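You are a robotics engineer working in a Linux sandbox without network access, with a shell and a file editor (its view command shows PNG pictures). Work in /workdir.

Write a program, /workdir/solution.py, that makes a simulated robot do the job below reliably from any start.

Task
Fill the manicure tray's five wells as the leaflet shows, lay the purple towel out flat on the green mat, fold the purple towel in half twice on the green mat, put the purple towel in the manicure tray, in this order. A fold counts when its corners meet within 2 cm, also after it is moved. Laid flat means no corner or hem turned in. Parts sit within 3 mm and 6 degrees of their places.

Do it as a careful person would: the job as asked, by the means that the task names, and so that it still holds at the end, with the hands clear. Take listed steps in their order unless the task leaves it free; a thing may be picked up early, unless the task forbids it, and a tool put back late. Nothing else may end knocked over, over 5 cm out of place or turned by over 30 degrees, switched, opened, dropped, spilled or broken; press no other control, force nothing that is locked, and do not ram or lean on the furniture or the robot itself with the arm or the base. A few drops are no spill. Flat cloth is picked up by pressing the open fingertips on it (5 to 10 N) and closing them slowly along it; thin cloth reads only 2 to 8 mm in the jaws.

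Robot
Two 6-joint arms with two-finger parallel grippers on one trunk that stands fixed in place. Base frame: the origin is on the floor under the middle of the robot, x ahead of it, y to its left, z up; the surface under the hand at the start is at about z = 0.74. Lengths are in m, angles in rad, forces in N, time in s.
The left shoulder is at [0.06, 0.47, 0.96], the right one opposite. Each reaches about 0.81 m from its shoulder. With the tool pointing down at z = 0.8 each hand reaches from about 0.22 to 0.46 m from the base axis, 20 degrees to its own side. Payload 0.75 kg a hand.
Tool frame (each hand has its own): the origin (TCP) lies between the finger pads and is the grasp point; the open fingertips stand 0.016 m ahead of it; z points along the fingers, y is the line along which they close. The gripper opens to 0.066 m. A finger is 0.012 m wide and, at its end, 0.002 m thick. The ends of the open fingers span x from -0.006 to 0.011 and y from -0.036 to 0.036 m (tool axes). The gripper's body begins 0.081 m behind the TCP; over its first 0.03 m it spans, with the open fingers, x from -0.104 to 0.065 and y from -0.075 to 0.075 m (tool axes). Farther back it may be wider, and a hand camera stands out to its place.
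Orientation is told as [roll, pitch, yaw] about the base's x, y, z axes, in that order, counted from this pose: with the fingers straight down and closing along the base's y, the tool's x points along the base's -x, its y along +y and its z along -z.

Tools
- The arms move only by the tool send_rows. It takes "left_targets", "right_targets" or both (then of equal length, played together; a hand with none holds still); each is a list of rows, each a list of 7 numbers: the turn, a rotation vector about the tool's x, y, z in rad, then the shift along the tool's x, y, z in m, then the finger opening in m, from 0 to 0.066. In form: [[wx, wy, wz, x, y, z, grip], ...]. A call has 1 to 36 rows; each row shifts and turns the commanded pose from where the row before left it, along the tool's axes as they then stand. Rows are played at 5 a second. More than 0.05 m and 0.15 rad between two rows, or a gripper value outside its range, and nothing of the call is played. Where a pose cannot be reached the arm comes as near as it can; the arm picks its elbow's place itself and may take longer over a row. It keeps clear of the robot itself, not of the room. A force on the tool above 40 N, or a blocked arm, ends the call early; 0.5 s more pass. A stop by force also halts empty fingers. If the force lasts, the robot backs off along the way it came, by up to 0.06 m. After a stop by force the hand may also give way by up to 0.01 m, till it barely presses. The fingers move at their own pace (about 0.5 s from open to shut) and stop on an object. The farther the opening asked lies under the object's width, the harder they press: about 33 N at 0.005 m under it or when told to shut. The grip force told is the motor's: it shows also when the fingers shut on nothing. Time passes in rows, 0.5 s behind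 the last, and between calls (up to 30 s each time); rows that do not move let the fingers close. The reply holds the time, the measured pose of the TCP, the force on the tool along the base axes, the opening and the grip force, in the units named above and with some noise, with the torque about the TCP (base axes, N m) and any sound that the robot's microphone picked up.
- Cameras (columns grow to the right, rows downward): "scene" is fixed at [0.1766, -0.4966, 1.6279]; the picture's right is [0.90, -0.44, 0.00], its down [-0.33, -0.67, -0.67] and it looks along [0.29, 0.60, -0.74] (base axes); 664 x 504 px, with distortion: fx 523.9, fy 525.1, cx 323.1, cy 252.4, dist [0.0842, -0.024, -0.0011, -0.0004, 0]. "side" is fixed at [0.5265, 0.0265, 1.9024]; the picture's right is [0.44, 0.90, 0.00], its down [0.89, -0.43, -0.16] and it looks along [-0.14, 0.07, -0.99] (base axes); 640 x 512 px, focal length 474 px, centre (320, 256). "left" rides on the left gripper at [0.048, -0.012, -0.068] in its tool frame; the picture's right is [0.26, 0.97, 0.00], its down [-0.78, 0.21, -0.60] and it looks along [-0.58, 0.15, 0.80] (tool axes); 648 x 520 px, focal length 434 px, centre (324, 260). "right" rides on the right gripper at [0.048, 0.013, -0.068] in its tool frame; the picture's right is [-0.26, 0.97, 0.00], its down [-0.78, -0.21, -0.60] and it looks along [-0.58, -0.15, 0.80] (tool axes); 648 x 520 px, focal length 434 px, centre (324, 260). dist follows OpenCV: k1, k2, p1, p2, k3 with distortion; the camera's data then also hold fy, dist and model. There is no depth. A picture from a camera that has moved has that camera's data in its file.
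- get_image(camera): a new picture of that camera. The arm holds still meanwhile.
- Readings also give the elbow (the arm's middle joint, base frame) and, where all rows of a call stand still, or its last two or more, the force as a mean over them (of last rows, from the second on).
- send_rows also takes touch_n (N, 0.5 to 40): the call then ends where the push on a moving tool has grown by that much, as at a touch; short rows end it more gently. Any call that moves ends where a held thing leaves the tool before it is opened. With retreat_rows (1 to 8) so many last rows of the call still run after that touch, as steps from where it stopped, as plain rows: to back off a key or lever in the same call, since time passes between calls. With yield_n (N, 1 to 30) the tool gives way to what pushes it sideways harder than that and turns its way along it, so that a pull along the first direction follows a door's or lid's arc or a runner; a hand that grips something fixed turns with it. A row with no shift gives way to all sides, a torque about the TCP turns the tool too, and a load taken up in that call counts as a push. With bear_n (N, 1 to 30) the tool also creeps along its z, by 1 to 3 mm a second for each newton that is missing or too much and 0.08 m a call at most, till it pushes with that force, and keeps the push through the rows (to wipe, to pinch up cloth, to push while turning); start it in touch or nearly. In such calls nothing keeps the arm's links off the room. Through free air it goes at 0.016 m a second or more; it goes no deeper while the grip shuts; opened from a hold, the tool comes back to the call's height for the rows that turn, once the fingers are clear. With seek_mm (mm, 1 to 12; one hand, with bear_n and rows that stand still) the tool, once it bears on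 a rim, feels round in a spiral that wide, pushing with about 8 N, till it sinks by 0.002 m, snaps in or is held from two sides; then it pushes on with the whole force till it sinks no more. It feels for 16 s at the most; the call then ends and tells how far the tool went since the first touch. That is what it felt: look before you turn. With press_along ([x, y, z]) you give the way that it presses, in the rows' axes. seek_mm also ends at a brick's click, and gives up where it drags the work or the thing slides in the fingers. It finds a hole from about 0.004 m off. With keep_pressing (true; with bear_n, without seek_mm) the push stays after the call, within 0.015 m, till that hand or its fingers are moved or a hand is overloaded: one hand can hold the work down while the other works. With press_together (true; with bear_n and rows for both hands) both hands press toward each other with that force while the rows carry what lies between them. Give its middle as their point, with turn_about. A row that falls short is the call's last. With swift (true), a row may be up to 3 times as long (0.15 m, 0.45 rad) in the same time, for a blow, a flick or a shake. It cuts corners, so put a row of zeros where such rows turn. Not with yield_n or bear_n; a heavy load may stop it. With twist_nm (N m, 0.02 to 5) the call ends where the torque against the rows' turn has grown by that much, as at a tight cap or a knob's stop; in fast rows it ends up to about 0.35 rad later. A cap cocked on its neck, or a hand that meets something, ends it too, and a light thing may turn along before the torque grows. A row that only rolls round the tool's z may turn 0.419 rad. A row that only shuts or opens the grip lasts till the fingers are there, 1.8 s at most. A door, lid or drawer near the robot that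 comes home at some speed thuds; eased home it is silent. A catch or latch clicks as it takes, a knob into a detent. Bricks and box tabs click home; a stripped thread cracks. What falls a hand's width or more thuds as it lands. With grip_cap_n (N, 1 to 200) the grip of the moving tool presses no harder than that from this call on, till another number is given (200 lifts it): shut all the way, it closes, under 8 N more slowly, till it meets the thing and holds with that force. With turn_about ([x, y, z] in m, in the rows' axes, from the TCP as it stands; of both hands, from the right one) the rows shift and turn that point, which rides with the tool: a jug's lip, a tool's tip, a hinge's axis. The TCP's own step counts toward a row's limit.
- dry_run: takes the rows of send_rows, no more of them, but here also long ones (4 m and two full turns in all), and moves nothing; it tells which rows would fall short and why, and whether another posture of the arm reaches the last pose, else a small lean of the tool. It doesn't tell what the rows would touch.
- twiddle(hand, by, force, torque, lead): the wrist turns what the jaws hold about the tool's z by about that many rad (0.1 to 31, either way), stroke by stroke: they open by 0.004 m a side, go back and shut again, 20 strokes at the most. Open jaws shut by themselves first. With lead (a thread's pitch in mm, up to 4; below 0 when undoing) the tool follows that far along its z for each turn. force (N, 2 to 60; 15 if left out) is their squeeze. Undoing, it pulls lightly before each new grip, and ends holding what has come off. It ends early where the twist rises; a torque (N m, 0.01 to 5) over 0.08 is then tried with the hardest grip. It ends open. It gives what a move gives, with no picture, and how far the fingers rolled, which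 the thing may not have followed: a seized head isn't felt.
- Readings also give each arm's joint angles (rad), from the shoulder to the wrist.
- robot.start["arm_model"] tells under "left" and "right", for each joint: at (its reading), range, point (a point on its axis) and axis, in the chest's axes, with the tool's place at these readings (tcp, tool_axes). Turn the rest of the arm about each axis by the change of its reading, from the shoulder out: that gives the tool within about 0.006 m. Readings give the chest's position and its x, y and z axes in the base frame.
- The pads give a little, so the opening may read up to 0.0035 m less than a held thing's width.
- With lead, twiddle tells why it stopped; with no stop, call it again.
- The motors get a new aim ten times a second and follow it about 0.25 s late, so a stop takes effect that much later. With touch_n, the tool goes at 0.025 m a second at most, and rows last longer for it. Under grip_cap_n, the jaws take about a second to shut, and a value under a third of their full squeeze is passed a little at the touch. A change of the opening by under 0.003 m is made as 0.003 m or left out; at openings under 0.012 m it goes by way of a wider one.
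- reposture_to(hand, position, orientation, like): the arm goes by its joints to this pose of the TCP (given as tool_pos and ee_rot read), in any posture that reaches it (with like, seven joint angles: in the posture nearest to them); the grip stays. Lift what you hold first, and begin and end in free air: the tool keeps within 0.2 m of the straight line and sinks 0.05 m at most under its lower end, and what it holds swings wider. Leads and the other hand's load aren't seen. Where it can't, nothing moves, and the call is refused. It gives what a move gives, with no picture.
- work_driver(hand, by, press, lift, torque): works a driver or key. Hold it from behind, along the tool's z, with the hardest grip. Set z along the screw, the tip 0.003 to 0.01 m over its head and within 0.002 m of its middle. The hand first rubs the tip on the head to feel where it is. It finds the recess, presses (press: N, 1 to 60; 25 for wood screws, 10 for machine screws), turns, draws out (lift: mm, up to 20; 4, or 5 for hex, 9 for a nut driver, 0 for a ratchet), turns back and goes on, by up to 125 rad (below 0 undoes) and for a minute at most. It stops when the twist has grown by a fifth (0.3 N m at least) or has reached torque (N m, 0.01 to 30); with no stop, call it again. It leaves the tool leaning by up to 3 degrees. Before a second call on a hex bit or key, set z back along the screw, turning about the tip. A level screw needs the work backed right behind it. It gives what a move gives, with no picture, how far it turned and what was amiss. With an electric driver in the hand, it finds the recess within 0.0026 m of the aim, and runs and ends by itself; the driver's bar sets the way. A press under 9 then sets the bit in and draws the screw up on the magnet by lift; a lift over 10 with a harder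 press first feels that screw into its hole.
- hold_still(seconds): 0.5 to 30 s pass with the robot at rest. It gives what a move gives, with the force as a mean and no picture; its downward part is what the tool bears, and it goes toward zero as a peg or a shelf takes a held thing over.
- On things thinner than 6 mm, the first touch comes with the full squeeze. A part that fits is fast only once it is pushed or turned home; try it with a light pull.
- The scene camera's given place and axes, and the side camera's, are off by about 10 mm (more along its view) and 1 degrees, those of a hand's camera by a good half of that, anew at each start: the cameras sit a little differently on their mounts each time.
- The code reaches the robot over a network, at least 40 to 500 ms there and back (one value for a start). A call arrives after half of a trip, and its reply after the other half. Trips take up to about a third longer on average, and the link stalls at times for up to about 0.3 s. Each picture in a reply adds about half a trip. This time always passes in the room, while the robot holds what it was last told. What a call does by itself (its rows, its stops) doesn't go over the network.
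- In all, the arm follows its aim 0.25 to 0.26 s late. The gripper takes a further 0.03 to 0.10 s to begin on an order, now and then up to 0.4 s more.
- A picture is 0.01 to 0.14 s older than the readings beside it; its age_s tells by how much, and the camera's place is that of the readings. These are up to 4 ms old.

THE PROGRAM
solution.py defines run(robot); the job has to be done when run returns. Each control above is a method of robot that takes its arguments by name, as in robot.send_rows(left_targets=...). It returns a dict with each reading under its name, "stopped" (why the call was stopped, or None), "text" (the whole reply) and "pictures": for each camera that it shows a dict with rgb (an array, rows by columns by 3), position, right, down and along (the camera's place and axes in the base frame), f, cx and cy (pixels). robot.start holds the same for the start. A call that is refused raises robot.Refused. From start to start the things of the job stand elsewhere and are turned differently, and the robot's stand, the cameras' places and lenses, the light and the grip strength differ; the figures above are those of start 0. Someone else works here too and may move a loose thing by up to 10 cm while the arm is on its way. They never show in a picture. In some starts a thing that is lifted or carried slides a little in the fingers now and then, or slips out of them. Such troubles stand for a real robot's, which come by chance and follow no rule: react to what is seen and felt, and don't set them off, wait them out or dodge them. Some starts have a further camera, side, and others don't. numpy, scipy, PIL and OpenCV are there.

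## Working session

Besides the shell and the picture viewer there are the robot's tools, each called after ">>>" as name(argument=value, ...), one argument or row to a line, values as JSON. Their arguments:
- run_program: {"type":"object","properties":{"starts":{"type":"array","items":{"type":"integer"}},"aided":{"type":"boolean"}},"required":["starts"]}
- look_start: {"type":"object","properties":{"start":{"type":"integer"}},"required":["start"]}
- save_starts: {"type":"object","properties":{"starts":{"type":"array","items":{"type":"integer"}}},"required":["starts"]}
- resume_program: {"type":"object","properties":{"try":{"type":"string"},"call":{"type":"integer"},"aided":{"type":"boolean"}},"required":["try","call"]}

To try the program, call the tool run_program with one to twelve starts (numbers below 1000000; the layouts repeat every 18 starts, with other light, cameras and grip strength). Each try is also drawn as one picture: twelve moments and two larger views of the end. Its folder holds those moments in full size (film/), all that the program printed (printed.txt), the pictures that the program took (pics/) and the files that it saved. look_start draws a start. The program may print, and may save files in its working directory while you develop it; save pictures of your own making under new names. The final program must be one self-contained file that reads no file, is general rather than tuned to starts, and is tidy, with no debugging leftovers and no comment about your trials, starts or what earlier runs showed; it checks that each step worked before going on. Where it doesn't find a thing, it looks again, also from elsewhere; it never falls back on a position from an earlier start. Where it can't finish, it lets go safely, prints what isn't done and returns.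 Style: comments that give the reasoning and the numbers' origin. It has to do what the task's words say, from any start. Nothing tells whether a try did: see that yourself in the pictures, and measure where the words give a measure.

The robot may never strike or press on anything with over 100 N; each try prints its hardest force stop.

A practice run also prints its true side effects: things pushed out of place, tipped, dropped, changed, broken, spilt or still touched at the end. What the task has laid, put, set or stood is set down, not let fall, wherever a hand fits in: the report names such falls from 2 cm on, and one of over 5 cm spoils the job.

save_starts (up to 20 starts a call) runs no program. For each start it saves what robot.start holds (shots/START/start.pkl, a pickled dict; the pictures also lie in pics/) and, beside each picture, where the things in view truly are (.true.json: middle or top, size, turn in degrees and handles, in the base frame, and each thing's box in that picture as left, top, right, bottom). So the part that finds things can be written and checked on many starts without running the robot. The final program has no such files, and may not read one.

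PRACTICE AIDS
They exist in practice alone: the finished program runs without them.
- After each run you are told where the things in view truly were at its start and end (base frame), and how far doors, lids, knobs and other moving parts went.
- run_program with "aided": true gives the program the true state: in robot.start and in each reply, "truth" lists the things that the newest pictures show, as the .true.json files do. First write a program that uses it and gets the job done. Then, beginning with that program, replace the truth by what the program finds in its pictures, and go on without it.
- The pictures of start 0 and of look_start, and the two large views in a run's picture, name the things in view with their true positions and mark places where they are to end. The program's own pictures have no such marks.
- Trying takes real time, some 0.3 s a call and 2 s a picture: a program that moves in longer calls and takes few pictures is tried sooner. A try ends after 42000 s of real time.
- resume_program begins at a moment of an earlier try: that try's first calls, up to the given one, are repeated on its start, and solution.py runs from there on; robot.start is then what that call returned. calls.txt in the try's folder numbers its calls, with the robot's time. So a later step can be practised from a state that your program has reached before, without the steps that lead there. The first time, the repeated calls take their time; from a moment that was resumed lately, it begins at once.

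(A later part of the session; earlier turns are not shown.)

View /workdir/v/m.png

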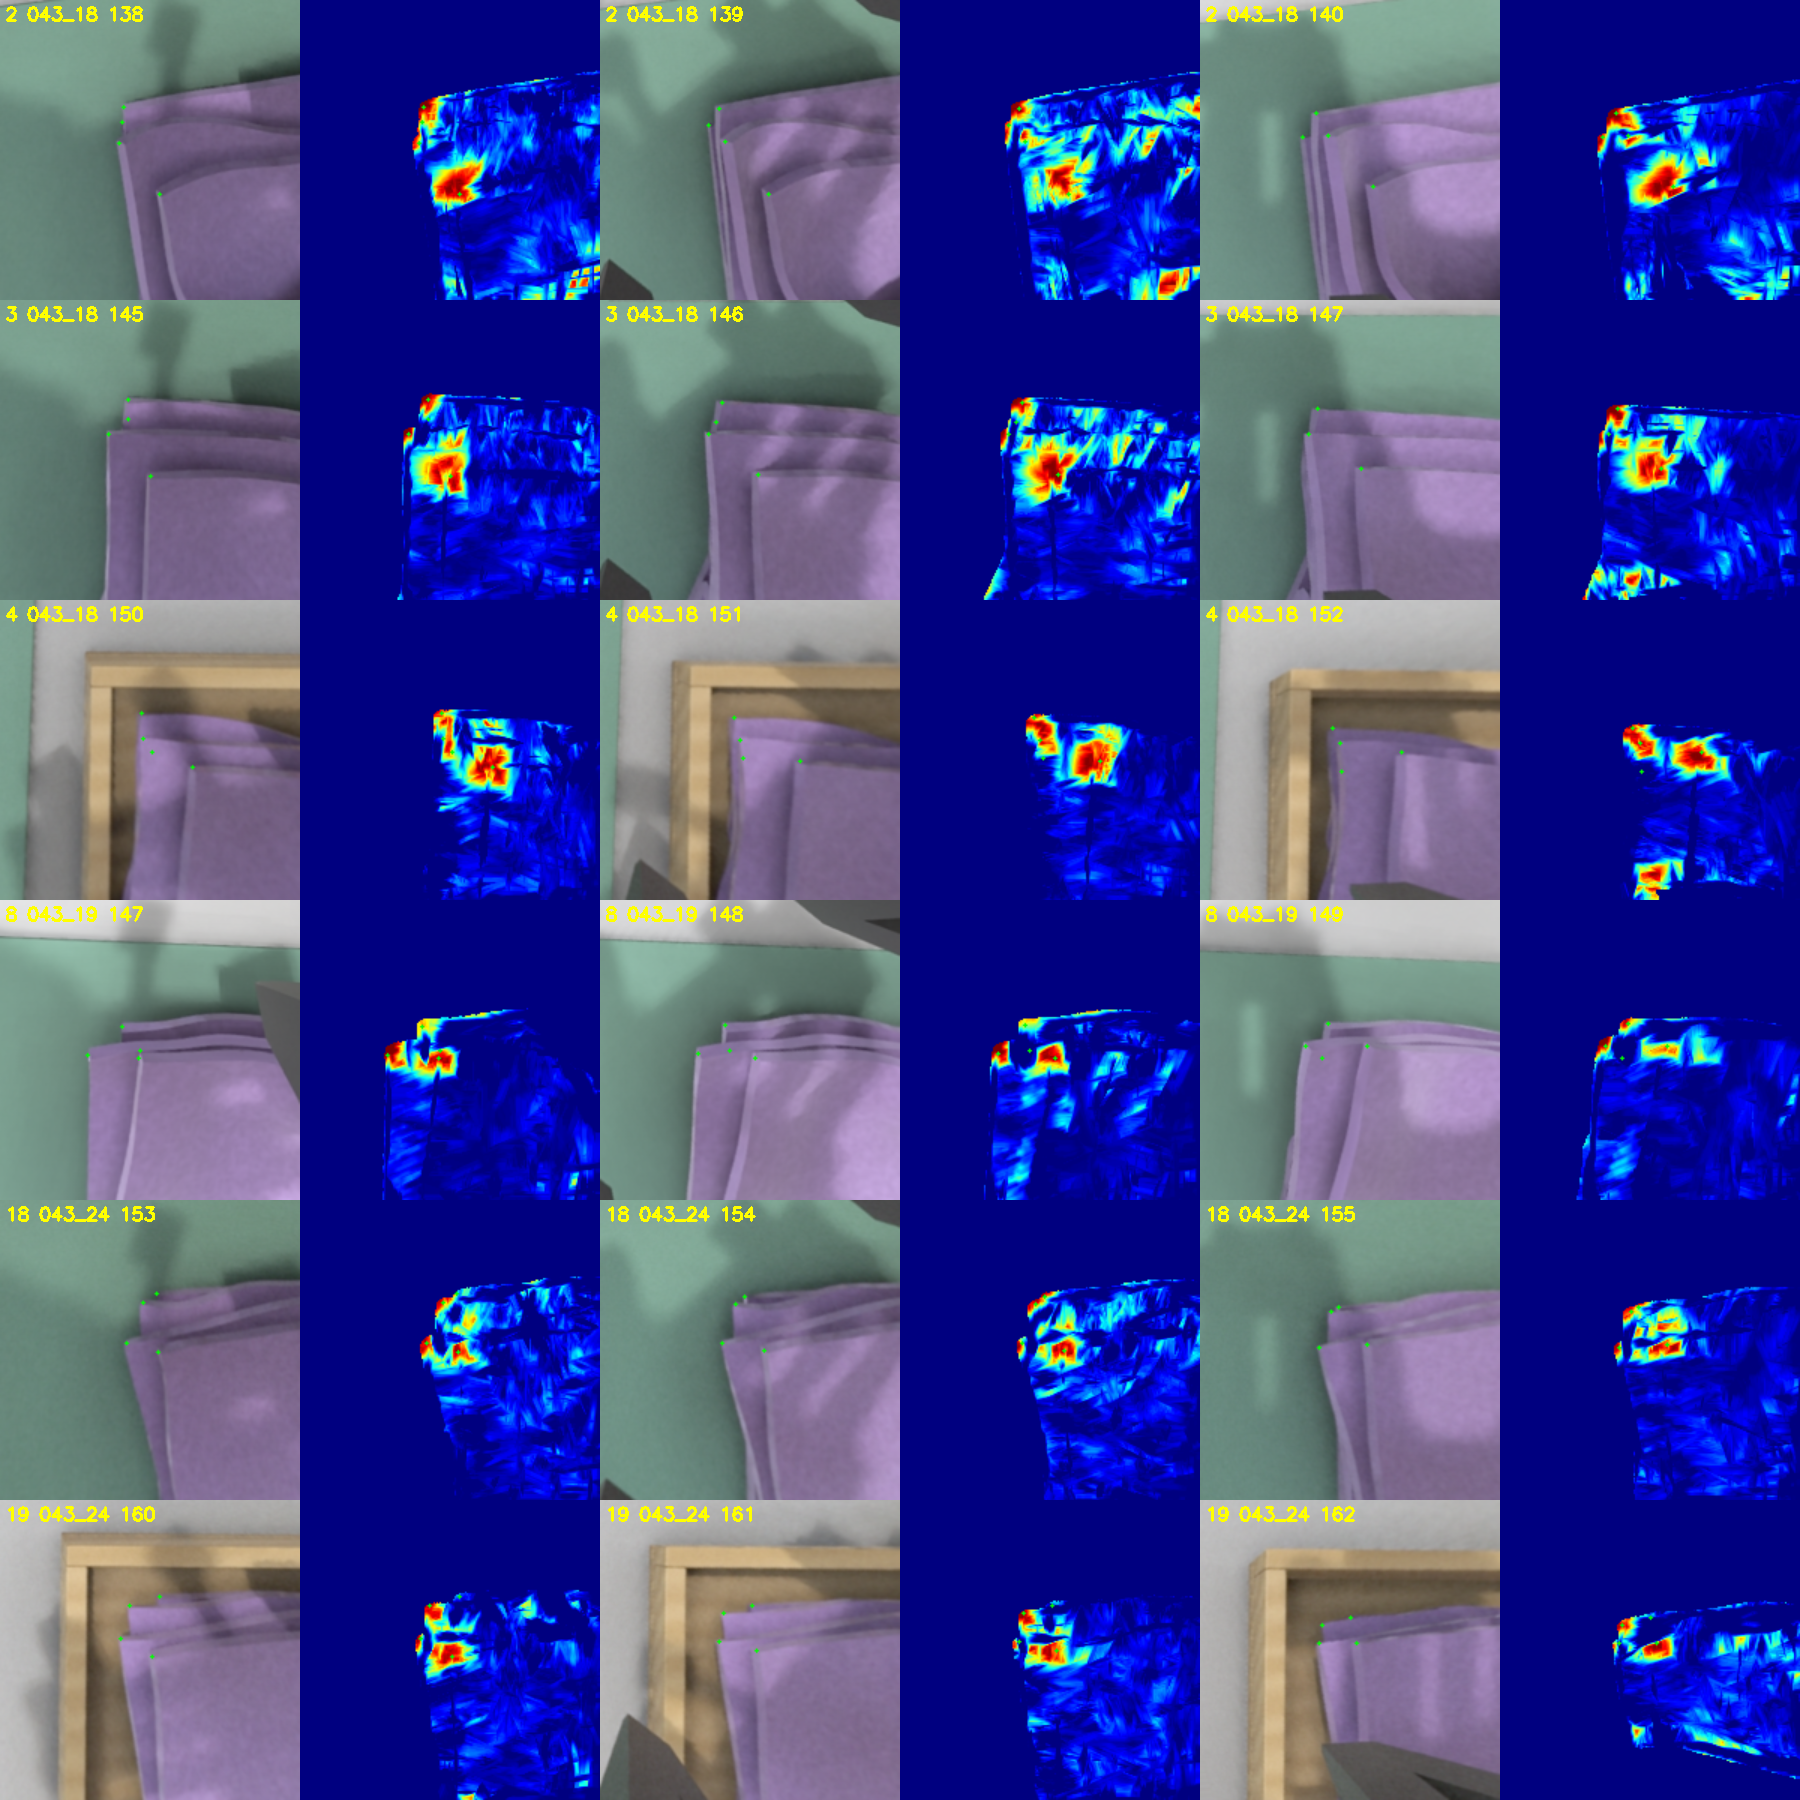

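```bash
cd /workdir && wc -l src/*.py && cat src/i_towel.py
```

```text
   179 src/a_kin.py
   215 src/b_view.py
   261 src/c_calib.py
   198 src/d_rig.py
   270 src/e_parts.py
   274 src/f_bench.py
   414 src/g_filling.py
   310 src/h_cloth.py
   338 src/i_towel.py
  2459 total


# ======================================================================================
# Steps 2 to 4: the towel
# ======================================================================================

INWARD = {side: np.array([0.0, MIRROR[side]]) for side in SHOULDER}   # from each hand towards the other
ATTEMPTS = 6
ASIDE = 0.035;BULGE=.025;DEEP=.006;TWIST=.8
NEAREST = 0.23   # cloth that hangs nearer than this would touch the robot's plinth


def round_about(point, radius):
    return point[:2] + radius * circle(12)


def axes_of(corners):
    """The directions away from the robot and to the left, of corners that run anticlockwise from the near right."""
    along = unit(corners[2] + corners[3] - corners[0] - corners[1])
    return -left_of(along), along


class Towel:
    """Lays the towel out, folds it twice and puts it in the tray."""

    def __init__(self, bench):
        self.bench, self.rig, self.hands = bench, bench.rig, Hands(bench)
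        self.last_seen = bench.mat.p if bench.heap is None else bench.heap.data.mean(axis=0)
        bench.heap = None

    def run(self):
        for _ in range(ATTEMPTS):
            try:
                strip = self.fold_lengthwise(self.lay_flat())
                self.stow(self.even_out(self.fold_across(strip)))
                return
            except Setback as setback:
                print(f"towel: {setback}")
                self.put_down()
        raise Failure("the towel could not be folded and put in the tray")

    def put_down(self):
        """Lower whatever is held to the mat and let go of it."""
        hands = self.hands
        empty = [side for side in SHOULDER if side not in hands.holding or self.rig.width(side) < 0.0012]
        if empty:
            hands.let_go({side: np.zeros(2) for side in empty})
            self.bench.travel({side: self.bench.hub(side) for side in empty})
        if hands.holding:
            nips = {side: hands.nip(side) for side in hands.holding}
            middle = np.mean(list(nips.values()), axis=0)
            self.last_seen = np.array([self.bench.mat.p[0] - 0.04, 0.03, middle[2]])
            spots = {side: self.last_seen + 0.9 * (nip - middle) for side, nip in nips.items()}
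            hands.carry({side: [spot, at_height(spot, MAT_Z + 0.04)] for side, spot in spots.items()})
            hands.let_go({side: np.zeros(2) for side in spots})

    def see(self, spots, distance=0.4, z=MAT_Z + LAYER / 2):
        """The towel's footprint, looked for among the spots first, with all its rim seen twice if may be."""
        views = []
        for _ in range(4):
            views += self.hands.glance(spots, views, distance)
            try:
                shape = Footprint(views, z)
            except Setback:
                views = self.bench.sweep()
                shape = Footprint(views, z)
            spots = shape.rim()
            if np.min(sum(view.shows(view.project(at_height(spots, z))) for view in views)) >= 2:
                break
        self.last_seen = shape.middle
        return shape

    def see_end(self, point, radius, z=MAT_Z + LAYER / 2):
        """The footprint round a point where the towel lies while a hand holds up the rest of it."""
        views = []
        for _ in range(2):
            views += self.hands.glance(round_about(point, radius), views, 0.28)
        return Footprint(views, z)

    # ---- laying out ----

    def lay_flat(self):
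        """Drape the towel by a long hem until it is seen to lie flat on the mat. Returns its corners."""
        shape, drapes = self.see(round_about(self.last_seen, 0.17)), 0
        for _ in range(8):
            if self.lies_flat(shape):
                return shape.quad()
            hem = self.free_hem(shape) if shape.area > 0.7 * TOWEL.prod() and drapes < 3 else None
            if hem is None:
                shape, drapes = self.open_out(shape), 0
                hem = self.free_hem(shape)
            if hem is not None:
                shape, drapes = self.spread(*hem), drapes + 1
        raise Setback("it would not lie flat")

    def lies_flat(self, shape):
        """A turned-in hem makes a side short, and a turned-in corner leaves the place bare where the hems meet."""
        corners = shape.quad()
        sides = norm(corners - np.roll(corners, -1, axis=0))
        return (shape.area > 0.96 * TOWEL.prod() and np.all(np.abs(sides - np.tile(TOWEL, 2)) < 0.012)
                and cdist(corners, shape.outline).min(axis=1).max() < 0.012
                and np.all(np.abs(self.bench.mat.inner(at_height(corners, 0.0))[:, :2]) < LANDMARKS["mat"][:2] / 2)
                and all(plan is not NO_PINCH for plan in self.ridge_plans(corners).values()))

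    def free_hem(self, shape):
        """(pinch plans, span, face) for the best long hem that lies free from corner to corner, or None."""
        best = (np.inf, None)
        for right, left in itertools.permutations([corner for corner in shape.corners() if corner[2] < 2.4], 2):
            length = norm(left[0] - right[0])
            if left[0][1] - right[0][1] < 0.12 or not TOWEL[1] - 0.07 < length < TOWEL[1] + 0.025:
                continue
            share = shape.hem_share(right[0], left[0])
            # Lifted by this hem, the side that is up now faces the way in which the cloth lies from it.
            face = 0.0 if (shape.middle - right[0]) @ left_of(left[0] - right[0]) < 0 else np.pi
            # The far edge of a towel that lies double is a fold and no hem.
            if share > 0.6 and (face == 0 or shape.area > 0.7 * TOWEL.prod()):
                plans = {side: self.hands.pinch_plan(side, *corner[:2], slack=0.7, ending=face)
                         for side, corner in (("left", left), ("right", right))}
                cost = (0.3 * sum(plan.cost for plan in plans.values()) - 2 * share + 20 * abs(length - TOWEL[1])
                        + max(left[2], 1.9) + max(right[2], 1.9) + 0.1 * face)
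                if cost < best[0]:
                    best = (cost, (plans, min(length, TOWEL[1]) - 0.024, face))
        return best[1]

    def spread(self, plans, span, face):
        """Lift the towel by the ends of a long hem and drape it over the mat."""
        mat = self.bench.mat.p
        far = min(mat[0] + TOWEL[0] / 2, 0.685)   # the right arm reaches no corner beyond that
        middle = np.array([far - TOWEL[0] / 2, mat[1] - 0.01])
        self.hands.pinch(plans)
        self.drape(span, TOWEL[0] - HELD, [far - 0.022, middle[1]], {side: face for side in SHOULDER})
        self.hands.let_go({side: unit([1.0, 0.0] - 0.5 * INWARD[side]) for side in SHOULDER})
        return self.see(middle + 0.75 * TOWEL * circle(4), 0.45)

    def drape(self, span, drop, end, faces):
        """Hang the cloth, `drop` long, between the hands and draw it over the table's front edge up to `end`.

        The edge strokes it smooth, and its free parts trail towards the robot.
        """
        def carry(*stops, **options):
            self.hands.carry({side: [at_height([x, end[1]] - INWARD[side] * (span - slack) / 2, MAT_Z + z)
                                     for x, z, slack in stops] for side in SHOULDER},
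                             faces, {side: 0.55 * INWARD[side] for side in SHOULDER}, **options)

        front = self.bench.mat.p[0] + TABLE_FRONT
        before = max(front - 0.03, NEAREST)
        slack = max(0.02, span - norm(self.hands.nip("left") - self.hands.nip("right")))
        carry((front + 0.15, 0.2, slack), (front + 0.13, drop + 0.07, 0.02))
        carry((before, drop + 0.05, 0.0), rest=2)
        self.hands.spy("stretched", SHOULDER)
        shares = np.array([0.2, 0.4, 0.6, 0.75, 0.88])
        radii = drop - 0.05 + shares * (end[0] - front - drop + 0.05)
        carry((before, drop - 0.05, 0.0), *zip(front + radii * np.sin(shares * np.pi / 2), radii * np.cos(shares * np.pi / 2),
                                               0 * shares), (end[0], 0.02, 0.0), step=0.018)
        self.hands.spy("draped", SHOULDER)

    def open_out(self, shape):
        """Turn a heap into two overlapping triangles, the upper one with a free long hem.

        However the towel is held, its lowest point is a corner; and held by a corner, its
        lowest point is the opposite one. Draped by those two, it folds along its diagonal.
        """
        hands = self.hands
        grips = [(side, hands.pinch_plan(side, point, inward, 2, slack=1.2), angle)
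                 for point, inward, angle in shape.corners() for side in SHOULDER]
        if not grips:
            raise Setback("no place to take hold of it was found")
        side, plan, _ = min(grips, key=lambda grip: grip[1].cost + abs(grip[2] - 1.6) + np.random.uniform(0, 0.3))
        hands.pinch({side: plan})
        for _ in range(5):
            length = self.hang(side)
            self.take_lowest_corner(side, length)
            if length > norm(TOWEL) - 0.05:
                break
            hands.carry({side: [at_height(hands.nip(side)[:2] - 0.25 * length * INWARD[side], MAT_Z + 0.04)]},
                        leans={side: 0.5 * INWARD[side]})
            hands.let_go({side: -INWARD[side]})
            side = OTHER[side]
        else:
            raise Setback("it would not hang by one corner")
        drop = TOWEL.prod() / norm(TOWEL)
        end = np.array([self.bench.mat.p[0] + 0.06, 0.04])
        self.drape(length - HELD - 0.025, drop, end, self.facing_each_other())
        hands.let_go({side: -INWARD[side] for side in SHOULDER})
        return self.see(end + [[0, -0.25], [0, 0.25], [-drop, -0.1], [-drop, 0.1]], 0.45)

    def facing_each_other(self):
        """Faces that put a finger of each holding hand, whichever needs less of the wrist, towards the other hand."""
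        return {side: -np.copysign(np.pi / 2, offset) for side, offset in self.hands.holding.items()}

    def hang(self, side):
        """Let the towel hang free from one hand, and see with the other how far down it reaches."""
        hands, bench, other = self.hands, self.bench, OTHER[side]
        top = at_height([bench.mat.p[0] - 0.11, 0] - 0.03 * INWARD[side], MAT_Z + norm(TOWEL) + 0.05)
        bench.travel({other: bench.hub(other)})
        hands.carry({side: [at_height(0.7 * hands.nip(side) + 0.3 * top, MAT_Z + 0.26), top]}, self.facing_each_other(),
                    step=0.03)
        views = []
        for x, y in ((0.27, 0.36), (0.5, 0.3)):
            post = np.array([x, y * MIRROR[side], TRAVEL_Z])
            bench.travel({other: hands.pose_at(other, post, heading(top - post), 0.55 * unit((top - post)[:2]))}, rest=1)
            views.append(self.rig.look(other))
        views += bench.fixed_views()
        column = Grid(top - 0.14, top + 0.14, 0.008).xy.reshape(-1, 2)
        points = np.vstack([at_height(column, z) for z in np.arange(MAT_Z + 0.01, top[2] - 0.15, 0.008)])
        points = points[painted_share(views, [view.paint("purple") for view in views], points) > 0.9]
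        if not len(points):
            raise Setback("it is not seen to hang from the hand")
        # The very tip is too thin and dark to show.
        return min(self.rig.tool(side).outer(NIP)[2] - points[:, 2].min() + 0.015, norm(TOWEL) - HELD)

    def take_lowest_corner(self, side, length):
        """Trail the hanging towel so that its lowest corner comes to lie flat, and pinch that with the other hand."""
        hands, way = self.hands, INWARD[side]
        spot = np.array([self.bench.mat.p[0] - 0.11, 0.0])
        stops = ((0.09, length), (-0.03, length - 0.05), (-0.12, length - 0.11), (-0.45 * length, 0.55 * length))
        hands.carry({side: [at_height(spot + y * way, MAT_Z + z) for y, z in stops]}, self.facing_each_other(),
                    {side: 0.4 * way}, step=0.022)
        corners = [corner for corner in self.see_end(spot, 0.1).corners() if norm(corner[0] - spot) < 0.2]
        if not corners:
            raise Setback("its lowest corner is not to be seen")
        point, inward, _ = max(corners, key=lambda corner: norm(corner[0] - hands.nip(side)[:2]) - 0.03 * max(corner[2], 1.8))
        hands.pinch({OTHER[side]: hands.pinch_plan(OTHER[side], point, inward, slack=1.2)})

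    # ---- folding ----

    def ridge_plans(self, corners):
        """Pinches just inside the middles of the short hems."""
        away, along = axes_of(corners)
        middles = {"right": corners[:2].mean(axis=0), "left": corners[2:].mean(axis=0)}
        return {side: self.hands.ridge_plan(side, middle + 0.02 * MIRROR[side] * along + 0.001 * away, away)
                for side, middle in middles.items()}

    def fold_lengthwise(self, corners):
        """Lift the towel by its middle line, so that it hangs double, and lay it down so. Returns the strip."""
        def carry(stops, lean, **options):
            hands.carry({side: [at_height([max(x, NEAREST), end[1]] - INWARD[side] * span / 2, MAT_Z + z) for x, z in stops]
                         for side in SHOULDER}, {side: 0.0 for side in SHOULDER},
                        {side: 0.3 * INWARD[side] + [lean, 0.0] for side in SHOULDER}, **options)

        hands, mat = self.hands, self.bench.mat.p
        end = np.array([max(mat[0] - 0.025, 0.46), mat[1] + 0.015])
        hands.pinch(self.ridge_plans(corners))
        span = norm(hands.nip("left") - hands.nip("right")) - 0.003
        carry([(corners[:, 0].mean(), 0.16), (end[0] - 0.24, 0.175)], 0.0, step=0.02, rest=2)
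        hands.spy("hung", SHOULDER)
        # The hems touch down on a shallow slope, so that both of them trail and neither is tucked under.
        carry([(end[0] - 0.21, 0.135), (end[0] - 0.13, 0.1), (end[0] - 0.06, 0.06), (end[0], 0.02)], -0.5, step=0.012)
        hands.let_go({side: np.array([1.0, 0.0]) for side in SHOULDER})
        strip = self.see(end + [[-0.14, -0.2], [0, -0.2], [0, 0.2], [-0.14, 0.2]], 0.36, MAT_Z + 1.5 * LAYER)
        corners = strip.quad()
        away, along = axes_of(corners)
        self.inspect({"right": (corners[0], unit(away + along)), "left": (corners[3], unit(away - along))}, MAT_Z + 2 * LAYER)
        return corners

    def inspect(self, corners, z):
        views = {side: [] for side in corners}
        for offset in (-0.7, 0.0, 0.7):
            goals = {}
            for side, (point, inward) in corners.items():
                posts = (self.bench.viewpoint(side, at_height(point, z), heading(inward) + offset, distance) for distance in (0.17, 0.2, 0.25))
                goals[side] = next(filter(None, posts), self.bench.hub(side))
            self.bench.travel(goals, MAT_Z + 0.1, rest=1)
            for side in corners:
                views[side].append(self.rig.look(side))
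        self.bench.register(sum(views.values(), []))
        return views

    def fold_across(self, corners):
        """Bring the strip's left end over onto its right one. Returns the packet."""
        def carry(stops, lean, twist):
            hands.carry({side: [at_height(end + x * away + y * along, MAT_Z + z) for x, y, z in stops]},
                        {side: heading(-along) - twist}, {side: lean * away}, step=0.014)

        hands, side = self.hands, "left"
        away, along = axes_of(corners)
        hands.pinch({side: hands.pinch_plan(side, corners[3] + ASIDE * away, -along, 2, 0.1, deeper=DEEP)})
        inset = (ASIDE - 0.007) * away + (0.039+DEEP) * along
        end = corners[0] + inset
        length = norm(end - hands.nip(side)[:2])
        # The arch is high, lest the lower half be dragged, and leans over the strip's closed side,
        # which would else swing in under the hand.
        carry([(0.005, length - 0.03, 0.09), (BULGE, length - 0.07, 0.15)], 0.1, TWIST)
        carry([(BULGE, length / 2, 0.19), (BULGE, 0.15, 0.175)], 0.1, TWIST)
        hands.spy("high", [side])
        end = self.see_end(corners[0] + 0.03 * (away + along), 0.06, MAT_Z + 2 * LAYER).corner_near(corners[0], away, along)
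        self.a_end = end
        end = end + inset
        self.bench.travel({OTHER[side]: self.bench.hub(OTHER[side])})
        carry([(.8*BULGE, 0.06, 0.125), (.5*BULGE, 0.015, 0.065)], 0.3, 0.0)
        hands.settle({side: at_height(end, MAT_Z + 0.024)})
        hands.let_go({side: -along})
        packet = self.see(end - inset + np.outer([0, 1, 1, 0], 0.15 * away) + np.outer([0, 0, 1, 1], 0.2 * along),
                          0.28, MAT_Z + 2 * LAYER).quad()
        self.bench.travel({"left": self.bench.hub("left")})
        self.inspect({"right": (packet[0], unit(away + along))}, MAT_Z + 3 * LAYER)
        return packet

    # ---- putting away ----

    def berth(self, size):
        """Where in the tray the packet's loose corners are to lie, and the direction of its diagonal from there."""
        tray = self.bench.tray
        middle = tray.outer(at_height(np.mean(COMPARTMENT, axis=0), 0.0))[:2]
        diagonal = tray.R[:2, :2] @ size
        diagonal *= np.sign(diagonal @ outward("left", middle)[:2])   # so the hand ends at the nearer corner
        return middle - diagonal / 2, unit(diagonal)

    def shift_packet(self, corners, goal, goal_way):
        """Lift the packet by its four loose corners, which keeps them together, and trail it down until they lie at a goal."""
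        def carry(stops, lean, **options):
            hands.carry({side: [at_height(corner + ahead * way, MAT_Z + z) for ahead, z in stops]},
                        {side: heading(way)}, {side: lean * way}, **options)

        hands, side = self.hands, "left"
        corner, way = corners[0], unit(corners[2] - corners[0])
        height = 0.36 if norm(goal - corner) > 0.1 else 0.27
        hands.pinch({side: hands.pinch_plan(side, corner + 0.008 * way, way, 4, 0.25, deeper=0.005)})
        carry([(0.105, 0.12), (0.175, 0.2), (0.235, 0.265), (0.235, height)], 0.0, step=0.018)
        corner, way = goal, goal_way
        carry([(0.22, height)], 0.0, step=0.02, rest=3)
        hands.spy("dangling", [side])
        carry([(0.22, 0.22), (0.175, 0.18), (0.115, 0.125), (0.06, 0.068)], 0.5, step=0.012)
        hands.settle({side: self.bench.ground(corner + 0.034 * way) + UP * 0.018})
        hands.let_go({side: -0.6 * way})
        return self.see(round_about(corner + 0.125 * way, 0.12), 0.28, MAT_Z + 0.014).quad()

    def even_out(self, corners):
        way = unit(corners[2] - corners[0])
        packet = self.shift_packet(corners, corners[0] + [0.01, 0.06], way)
        self.bench.travel({"left": self.bench.hub("left")})
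        self.inspect({"right": (packet[0], way)}, MAT_Z + 3 * LAYER)
        return packet

    def stow(self, corners):
        corner, way = self.berth(np.array(axes_of(corners)) @ (corners[2] - corners[0]))
        packet = self.shift_packet(corners, corner, way)
        self.inspect({"left": (packet[np.argmin(packet @ way)], way)}, MAT_Z + 0.02)
```

```bash
cd /workdir && cat src/h_cloth.py
```

```text
# ======================================================================================
# Seeing and holding cloth
# ======================================================================================

TOWEL = np.array([0.293, 0.396])             # width and length, measured on the flat towel
LAYER = 0.006                                # the height that each loose layer of it takes up
NIP = np.array([FINGER_MIDDLE, 0.0, TIP])    # where cloth leaves the jaws, in the tool's frame
BITE = 0.03                                  # how far inside a hem the inner fingertip comes down
HELD = 0.012                                 # most of that slides out again; this much stays in the jaws
STACK=.0055;ENDROLL=1.1
RIDGE = 0.036                                # the breadth of cloth that is gathered into a ridge

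# A way to take hold: what speaks against it, the line along which the jaws close, their opening,
# and the tool's poses with open, with half shut and with shut jaws.
Pinch = collections.namedtuple("Pinch", "cost across opening wide half shut")
NO_PINCH = Pinch(np.inf, *[None] * 5)


def crossing(point, way, other_point, other_way):
    return point + way * ((other_point - point) @ left_of(other_way)) / (way @ left_of(other_way))


def colour_steps(view, start, end, z, offsets):
    """How sharply the colour changes across each of some parallel lines (NaN where a line is not seen).

    The lines lie 1 mm apart, at `offsets` to the left of start-end. The weave averages out along them.
    """
    lines = np.linspace(start, end, 16)[:, None] + offsets[:, None] * left_of(unit(end - start))
    pixels = view.project(at_height(lines, z))
    profile = np.log(sample(view.rgb, pixels) + 0.02).mean(axis=0)
    steps = np.abs(ndimage.correlate1d(profile, [-0.5, -0.5, 0, 0.5, 0.5], axis=0, mode="nearest")).max(axis=1)
    return np.where(view.shows(pixels).all(axis=0), steps, np.nan)


class Footprint:
    """The ground that the towel covers: the places that look purple in every view that shows them."""

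    def __init__(self, views, z=MAT_Z + LAYER / 2):
        self.views, self.z, self.grid = views, z, Grid(*WORK_AREA, 0.002)
        masks = [ndimage.binary_fill_holes(view.paint("purple")) for view in views]
        purple = painted_share(views, masks, at_height(self.grid.xy, z), 1) > 0.8
        patches = blobs(grown(shrunk(grown(purple, 3), 4), 1), 1000)   # closes slits and drops slivers
        if not patches:
            raise Setback("the towel is not to be seen there")
        self.mask = ndimage.binary_fill_holes(patches[0])
        self.area = self.mask.sum() * self.grid.cell ** 2
        self.middle = self.grid.xy[self.mask].mean(axis=0)
        self.outline = self.grid.points(outlines(self.mask, 1.0)[0][0])

    def rim(self):
        """Spots all round, a little outside the outline."""
        return self.grid.points(outlines(grown(self.mask, 5))[0][0][::12])

    def corners(self, reach=14):
        """The outline's pointed places as (point, direction into the cloth, angle), sharpest first."""
        ring = self.outline
        before, after = (unit(np.roll(ring, shift, axis=0) - ring) for shift in (reach, -reach))
        inward = unit(before + after)
        convex = sample(self.mask.view(np.uint8), self.grid.cells(ring + 0.008 * inward)) > 0.5
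        angles = np.where(convex, np.arccos(np.clip((before * after).sum(axis=1), -1, 1)), np.pi)
        peaks = np.flatnonzero((angles == ndimage.minimum_filter1d(angles, reach + 1, mode="wrap")) & (angles < 2.7))
        return [(ring[i], inward[i], angles[i]) for i in sorted(peaks, key=angles.__getitem__)]

    def corner_near(self, corner, *ways):
        """Where two sides of the outline meet that run from about `corner` in about these directions."""
        for _ in range(3):
            sides = []
            for way in ways:
                along, aside = (self.outline - corner) @ way, (self.outline - corner) @ left_of(way)
                # The tip itself is left out, since it may be rounded or stand up.
                near = (along > 0.018) & (along < 0.07) & (np.abs(aside) < np.minimum(0.8 * along, 0.04))
                slope, start = np.polyfit(along[near], aside[near], 1) if near.sum() > 10 else (0.0, 0.0)
                sides += [corner + start * left_of(way), way + np.clip(slope, -0.4, 0.4) * left_of(way)]
            corner = crossing(*sides)
        return corner

    def quad(self):
        """The corners of a four-sided outline, anticlockwise from the near right one."""
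        box = cv2.boxPoints(cv2.minAreaRect(self.outline.astype(np.float32))).astype(float)
        box = box[np.argsort([heading(corner - box.mean(axis=0)) for corner in box])]
        return np.array([self.corner_near(box[i], unit(box[i - 1] - box[i]), unit(box[i - 3] - box[i])) for i in range(4)])

    def hem_share(self, start, end):
        """Along how much (0 to 1) of the line between two points an edge is to be seen."""
        stops, offsets = np.linspace(start, end, 15)[1:-1], np.arange(-0.02, 0.02, 0.001)
        steps = np.array([[colour_steps(view, a, b, self.z + LAYER, offsets).max() for view in self.views]
                          for a, b in zip(stops, stops[1:])])
        # Plain cloth gives steps of 0.03, a hem 0.3 and more; a shadow's edge is in few of the views.
        return np.mean(2 * (steps > 0.1).sum(axis=1) > np.isfinite(steps).sum(axis=1))


class Hands:
    """Pinching, carrying and letting go of cloth. Places are those of the nip between the fingertips."""

    def __init__(self, bench):
        self.bench, self.rig = bench, bench.rig
        self.holding = {}   # side -> the hand's yaw less the heading of the finger that came down on the cloth
        self.blanks = {side: self.rig.look(side) for side in SHOULDER}
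        for view in self.blanks.values():   # these only tell what a camera would see past the open fingers
            view.hidden[:] = False
            self.rig.hide_fingers(view, OPEN)

    def nip(self, side):
        return self.rig.aim[side].outer(NIP)

    def lean(self, side):
        """The level vector towards which, and by whose length, the fingers are swung from straight down."""
        fingers = self.rig.aim[side].R[:, 2]
        return unit(fingers[:2]) * np.arccos(np.clip(-fingers[2], -1, 1))

    def yaw(self, side):
        """Where the hand's camera would face if the fingers were swung straight down."""
        swing = tool_axes(0.0, norm(self.lean(side)), heading(self.lean(side))) @ DOWN_POSE
        return heading(-swing.T @ self.rig.aim[side].R[:, 0])

    def pose_at(self, side, point, yaw, lean=(0.0, 0.0)):
        """The hand with its nip at a point, leaning as nearly as wanted as the arm's reach lets it."""
        way = outward(side, point)[:2]
        most = min(1.5, 0.78 + 4 * max(0.0, point[2] - MAT_Z - 0.01))   # more, and the hand's body would touch down
        for share in (1.0, 0.8, 0.6, 0.4, 0.2, 0.0):
            for extra in np.arange(0, 1.6, 0.04):
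                swing = np.multiply(lean, share * np.clip(1.3 - extra, 0, 1)) + extra * way
                R = tool_axes(yaw, min(norm(swing), most), heading(swing))
                tool = Pose(point - R @ NIP, R)
                if self.bench.allows(side, tool, 0.01):
                    # A lean that is merely wished for must not straighten the wrist or come near anything.
                    q = joints_for(side, tool)
                    if not share or (q[4] * np.cos(q[3]) > 0.3 and self.bench.gap(arm_points(side, tool), ground=False) > 0.015):
                        return tool
                    break
        raise Setback("the towel would have to go beyond the arm's reach")

    # ---- taking hold ----

    @staticmethod
    def astride(toe, across, R, opening, roll):
        """The tool with its outer fingertip at `toe`, rolled so that the inner one is the higher."""
        R = turn(-roll * at_height(left_of(across), 0.0)) @ R
        return Pose(toe + R[:, 1] * np.sign(R[:2, 1] @ across) * opening / 2 - R @ NIP, R)

    def pinch_plan(self, side, edge, inward, layers=1, slack=0.5, ending=None, deeper=0.0):
        """The best way to pinch an edge of the cloth.

        The jaws close along `inward`, or up to `slack` radians off it. The inner fingertip pins the
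        cloth and stays put; the outer one slides along the ground and turns the hem up. `ending` is
        the heading that the inner finger is to get later, for which the wrist must have room.
        """
        def fits(tool, width):
            return self.bench.allows(side, tool, 0.008) and self.bench.room(side, tool, width, ["tray"], touching=True) > 0.004

        bite, margin = BITE + 0.005 * (layers - 1) + deeper, 0.006 + 0.002 * layers
        opening = bite + margin
        stack = STACK * (layers - 1)   # so much higher than the outer fingertip the inner one rests
        best = NO_PINCH
        for off in sorted(np.linspace(-slack, slack, 1 + 2 * int(np.ceil(slack / 0.13))), key=abs):
            across = towards(heading(inward) + off)
            pin = edge + inward * bite
            level = self.bench.ground([pin, pin - across * opening])[:, 2].max()
            bearing = heading(outward(side, pin)) - (0 if ending is None else wrap(ending - heading(inward)) / 2)
            yaw = bearing + wrap(heading(across) + np.pi / 2 - bearing, np.pi)
            for lean in np.arange(0, 0.8, 0.06) * np.sign(towards(yaw) @ outward(side, pin)[:2]):
                cost = abs(off) + 0.6 * lean ** 2
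                if cost >= best.cost:
                    break
                R = tool_axes(yaw, lean, yaw)
                # The outer fingertip keeps to the ground until it is well under the lowest layer.
                stages = ((opening, 0.0, 1.0), (opening / 2, 0.0, 1.8), (0.0, 0.45 * stack, ENDROLL))
                tools = [self.astride(at_height(pin - across * width, level + rise), across, R, width, roll * stack / opening)
                         for width, rise, roll in stages]
                if all(fits(tool, stage[0]) for tool, stage in zip(tools, stages)):
                    best = Pinch(cost, across, opening, *tools)
        return best

    def ridge_plan(self, side, point, across):
        """A plan like that for gathering a ridge at a point, with both fingertips on the cloth."""
        bearing = heading(outward(side, point))
        yaw = bearing + wrap(heading(across) + np.pi / 2 - bearing, np.pi)
        for lean in np.arange(0.3, 0.8, 0.06):
            R = tool_axes(yaw, lean, yaw)
            tool = Pose(self.bench.ground(point) - R @ NIP, R)
            if self.bench.allows(side, tool, 0.008):
                return Pinch(0.6 * lean ** 2, across, RIDGE, tool, tool, tool)
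        return NO_PINCH

    def pinch(self, plans):
        """Carry out a pinch plan with each named hand, and lift the cloth a little."""
        rig = self.rig
        if any(plan is NO_PINCH for plan in plans.values()):
            raise Setback("that part of the towel is out of reach")
        _, across, openings, wide, half, shut = (dict(zip(plans, part)) for part in zip(*plans.values()))
        idle = {side: self.bench.hub(side) for side in SHOULDER.keys() - plans.keys() - self.holding.keys()}
        if idle:
            self.bench.travel(idle)
        self.bench.travel({side: tool.shifted(UP * 0.09) for side, tool in wide.items()}, TABLE_Z + 0.16, grips=openings)
        rig.creep({side: tool.shifted(UP * 0.03) for side, tool in wide.items()}, [0.5, 1.0])
        heights = self.press_down(wide, 0.03)
        self.spy("down", plans)
        rig.follow({side: [tool[side].shifted(UP * heights[side]) for tool in (half, shut)] for side in plans}, 0.002,
                   grips={side: 0.0 for side in plans}, rest=3, grip_cap_n=200)
        self.holding.update({side: wrap(self.yaw(side) - heading(across[side])) for side in plans})
        self.spy("shut", plans)
        for side in plans:
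            rig.trim[side][:] = 0
        rig.follow({side: [shut[side].shifted(UP * 0.045)] for side in plans}, 0.012)
        self.spy("up", plans)
        self.check_hold()

    def press_down(self, tools, height):
        """Lower the hands step by step from a height above these poses until they press. Returns the last heights."""
        # An arm gives with the square of its reach; so much too deep presses with about 7 N.
        gives = {side: 0.001 + 0.025 * norm((tool.p - SHOULDER[side])[:2]) ** 2 for side, tool in tools.items()}
        heights, going = dict.fromkeys(tools, height), list(tools)
        while going:
            heights.update({side: max(heights[side] - 1.4 * gives[side], -gives[side]) for side in going})
            self.rig.follow({side: [tools[side].shifted(UP * heights[side])] for side in going}, 0.008)
            # Cloth that is thicker than was thought ends it early.
            going = [side for side in going if heights[side] > -gives[side] and self.rig.miss(side)[5] > -1.8 * gives[side]]
        return heights

    def check_hold(self):
        # One layer reads 2.4 mm or more, empty jaws under 0.5 mm.
        if any(self.rig.width(side) < 0.0012 for side in self.holding):
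            raise Setback("the towel is not in the fingers")

    def spy(self, tag, sides):
        pass

    # ---- carrying ----

    def carry(self, paths, faces=None, leans=None, step=0.025, rest=0):
        """Take the nips through their lists of points.

        On the way each hand swings evenly to its lean, and turns until the finger that came
        down on the cloth is on the side that `faces` gives as a heading.
        """
        poses = {}
        for side, path in paths.items():
            line = np.vstack([self.nip(side), path])
            shares = np.linspace(0, 1, 1 + len(path) * max(1, 8 // len(path)))[1:]
            points = np.array([np.interp(shares, np.linspace(0, 1, len(line)), axis) for axis in line.T]).T
            # Counted from the arm's own direction, the yaw never passes through the wrist's stop.
            first = last = wrap(self.yaw(side) - heading(outward(side, line[0])))
            if faces:
                last += wrap(faces[side] + self.holding[side] - heading(outward(side, line[-1])) - first)
            last = np.clip(last, -2.7, 2.7)
            lean, new_lean = self.lean(side), leans[side] if leans else 0.0
            poses[side] = [self.pose_at(side, point, heading(outward(side, point)) + first + share * (last - first),
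                                        lean + share * (new_lean - lean)) for point, share in zip(points, shares)]
        self.rig.follow(poses, step, rest=rest)
        self.check_hold()

    def settle(self, points):
        """Bring the nips the last few centimetres to their points, as exactly as may be."""
        for side in points:
            self.rig.retrim(side)
        self.rig.creep({side: self.pose_at(side, point, self.yaw(side), self.lean(side)) for side, point in points.items()},
                       [0.6, 1.0], 0.01)
        self.spy("laid", points)

    def let_go(self, backs):
        """Open the named hands and draw each away along its level direction, then up."""
        rig = self.rig
        rig.set_jaws({side: [min(OPEN, max(0.0, rig.width(side)) + 0.018)] for side in backs})
        for side in backs:
            self.holding.pop(side, None)
            rig.trim[side][5] = max(rig.trim[side][5], 0.0) + 0.008   # friction now works the other way
        self.spy("open", backs)
        rig.follow({side: [rig.aim[side].shifted(at_height(0.025 * back, z)) for z in (0.025, 0.09)]
                    for side, back in backs.items()}, 0.015)
        rig.set_jaws({side: [OPEN] for side in backs})

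    # ---- looking ----

    def glance(self, spots, views, distance):
        """One more registered view by each free hand, from where it best shows the spots least seen so far."""
        bench, spots = self.bench, at_height(spots, MAT_Z)
        need = 0.2 ** sum((view.shows(view.project(spots)) for view in views), np.zeros(len(spots)))
        free = [side for side in SHOULDER if side not in self.holding]
        free.sort(key=lambda side: norm(spots.mean(axis=0) - SHOULDER[side]))
        goals, lookers = {}, []
        for side in free:
            other = goals.get(OTHER[side], None if OTHER[side] in free else self.rig.aim[OTHER[side]])
            posts = (tool for tool in self._posts(side, spots, need / need.sum(), distance, views)
                     if other is None or bench.apart(side, tool, other) > 0.07)
            goals[side] = next(posts, None)
            lookers += [side] * bool(goals[side])
            goals[side] = goals[side] or bench.hub(side)
        bench.travel(goals, rest=1)
        fresh = [self.rig.look(side) for side in lookers]
        if fresh:
            bench.register(fresh)
        return fresh

    def _posts(self, side, spots, weights, distance, views):
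        """Poses to look from, best first: steep, near, clear of the fingers, and soon got to."""
        blank, middle, posts = self.blanks[side], (spots.mean(axis=0) + weights @ spots) / 2, []
        for yaw in heading(outward(side, middle)) + np.arange(-2.5, 2.6, 0.5):
            for lean, more in ((-0.2, 0.0), (0.15, 0.08), (0.45, 0.0), (0.5, 0.15)):
                tool = self.bench.viewpoint(side, middle, yaw, distance + more, lean)
                if tool is None or tool.p[1] * MIRROR[side] > -0.02:   # each hand keeps to its own side
                    continue
                camera = tool @ self.rig.cal.mount[side]
                if all(norm(camera.p - view.pose.p) > 0.25 * distance for view in views):
                    pixels, rays = blank.project(spots, camera), camera.p - spots
                    clear = np.all([blank.shows(pixels + [margin, 10], 20) for margin in (-15, 15)], axis=0)
                    worth = weights @ (clear * unit(rays)[:, 2] * np.sqrt(distance / norm(rays)))
                    posts.append((worth - 0.04 * norm(self.rig.aim[side].twist_to(tool)[:3]), tool))
        return [tool for _, tool in sorted(posts, key=lambda post: -post[0])]
```

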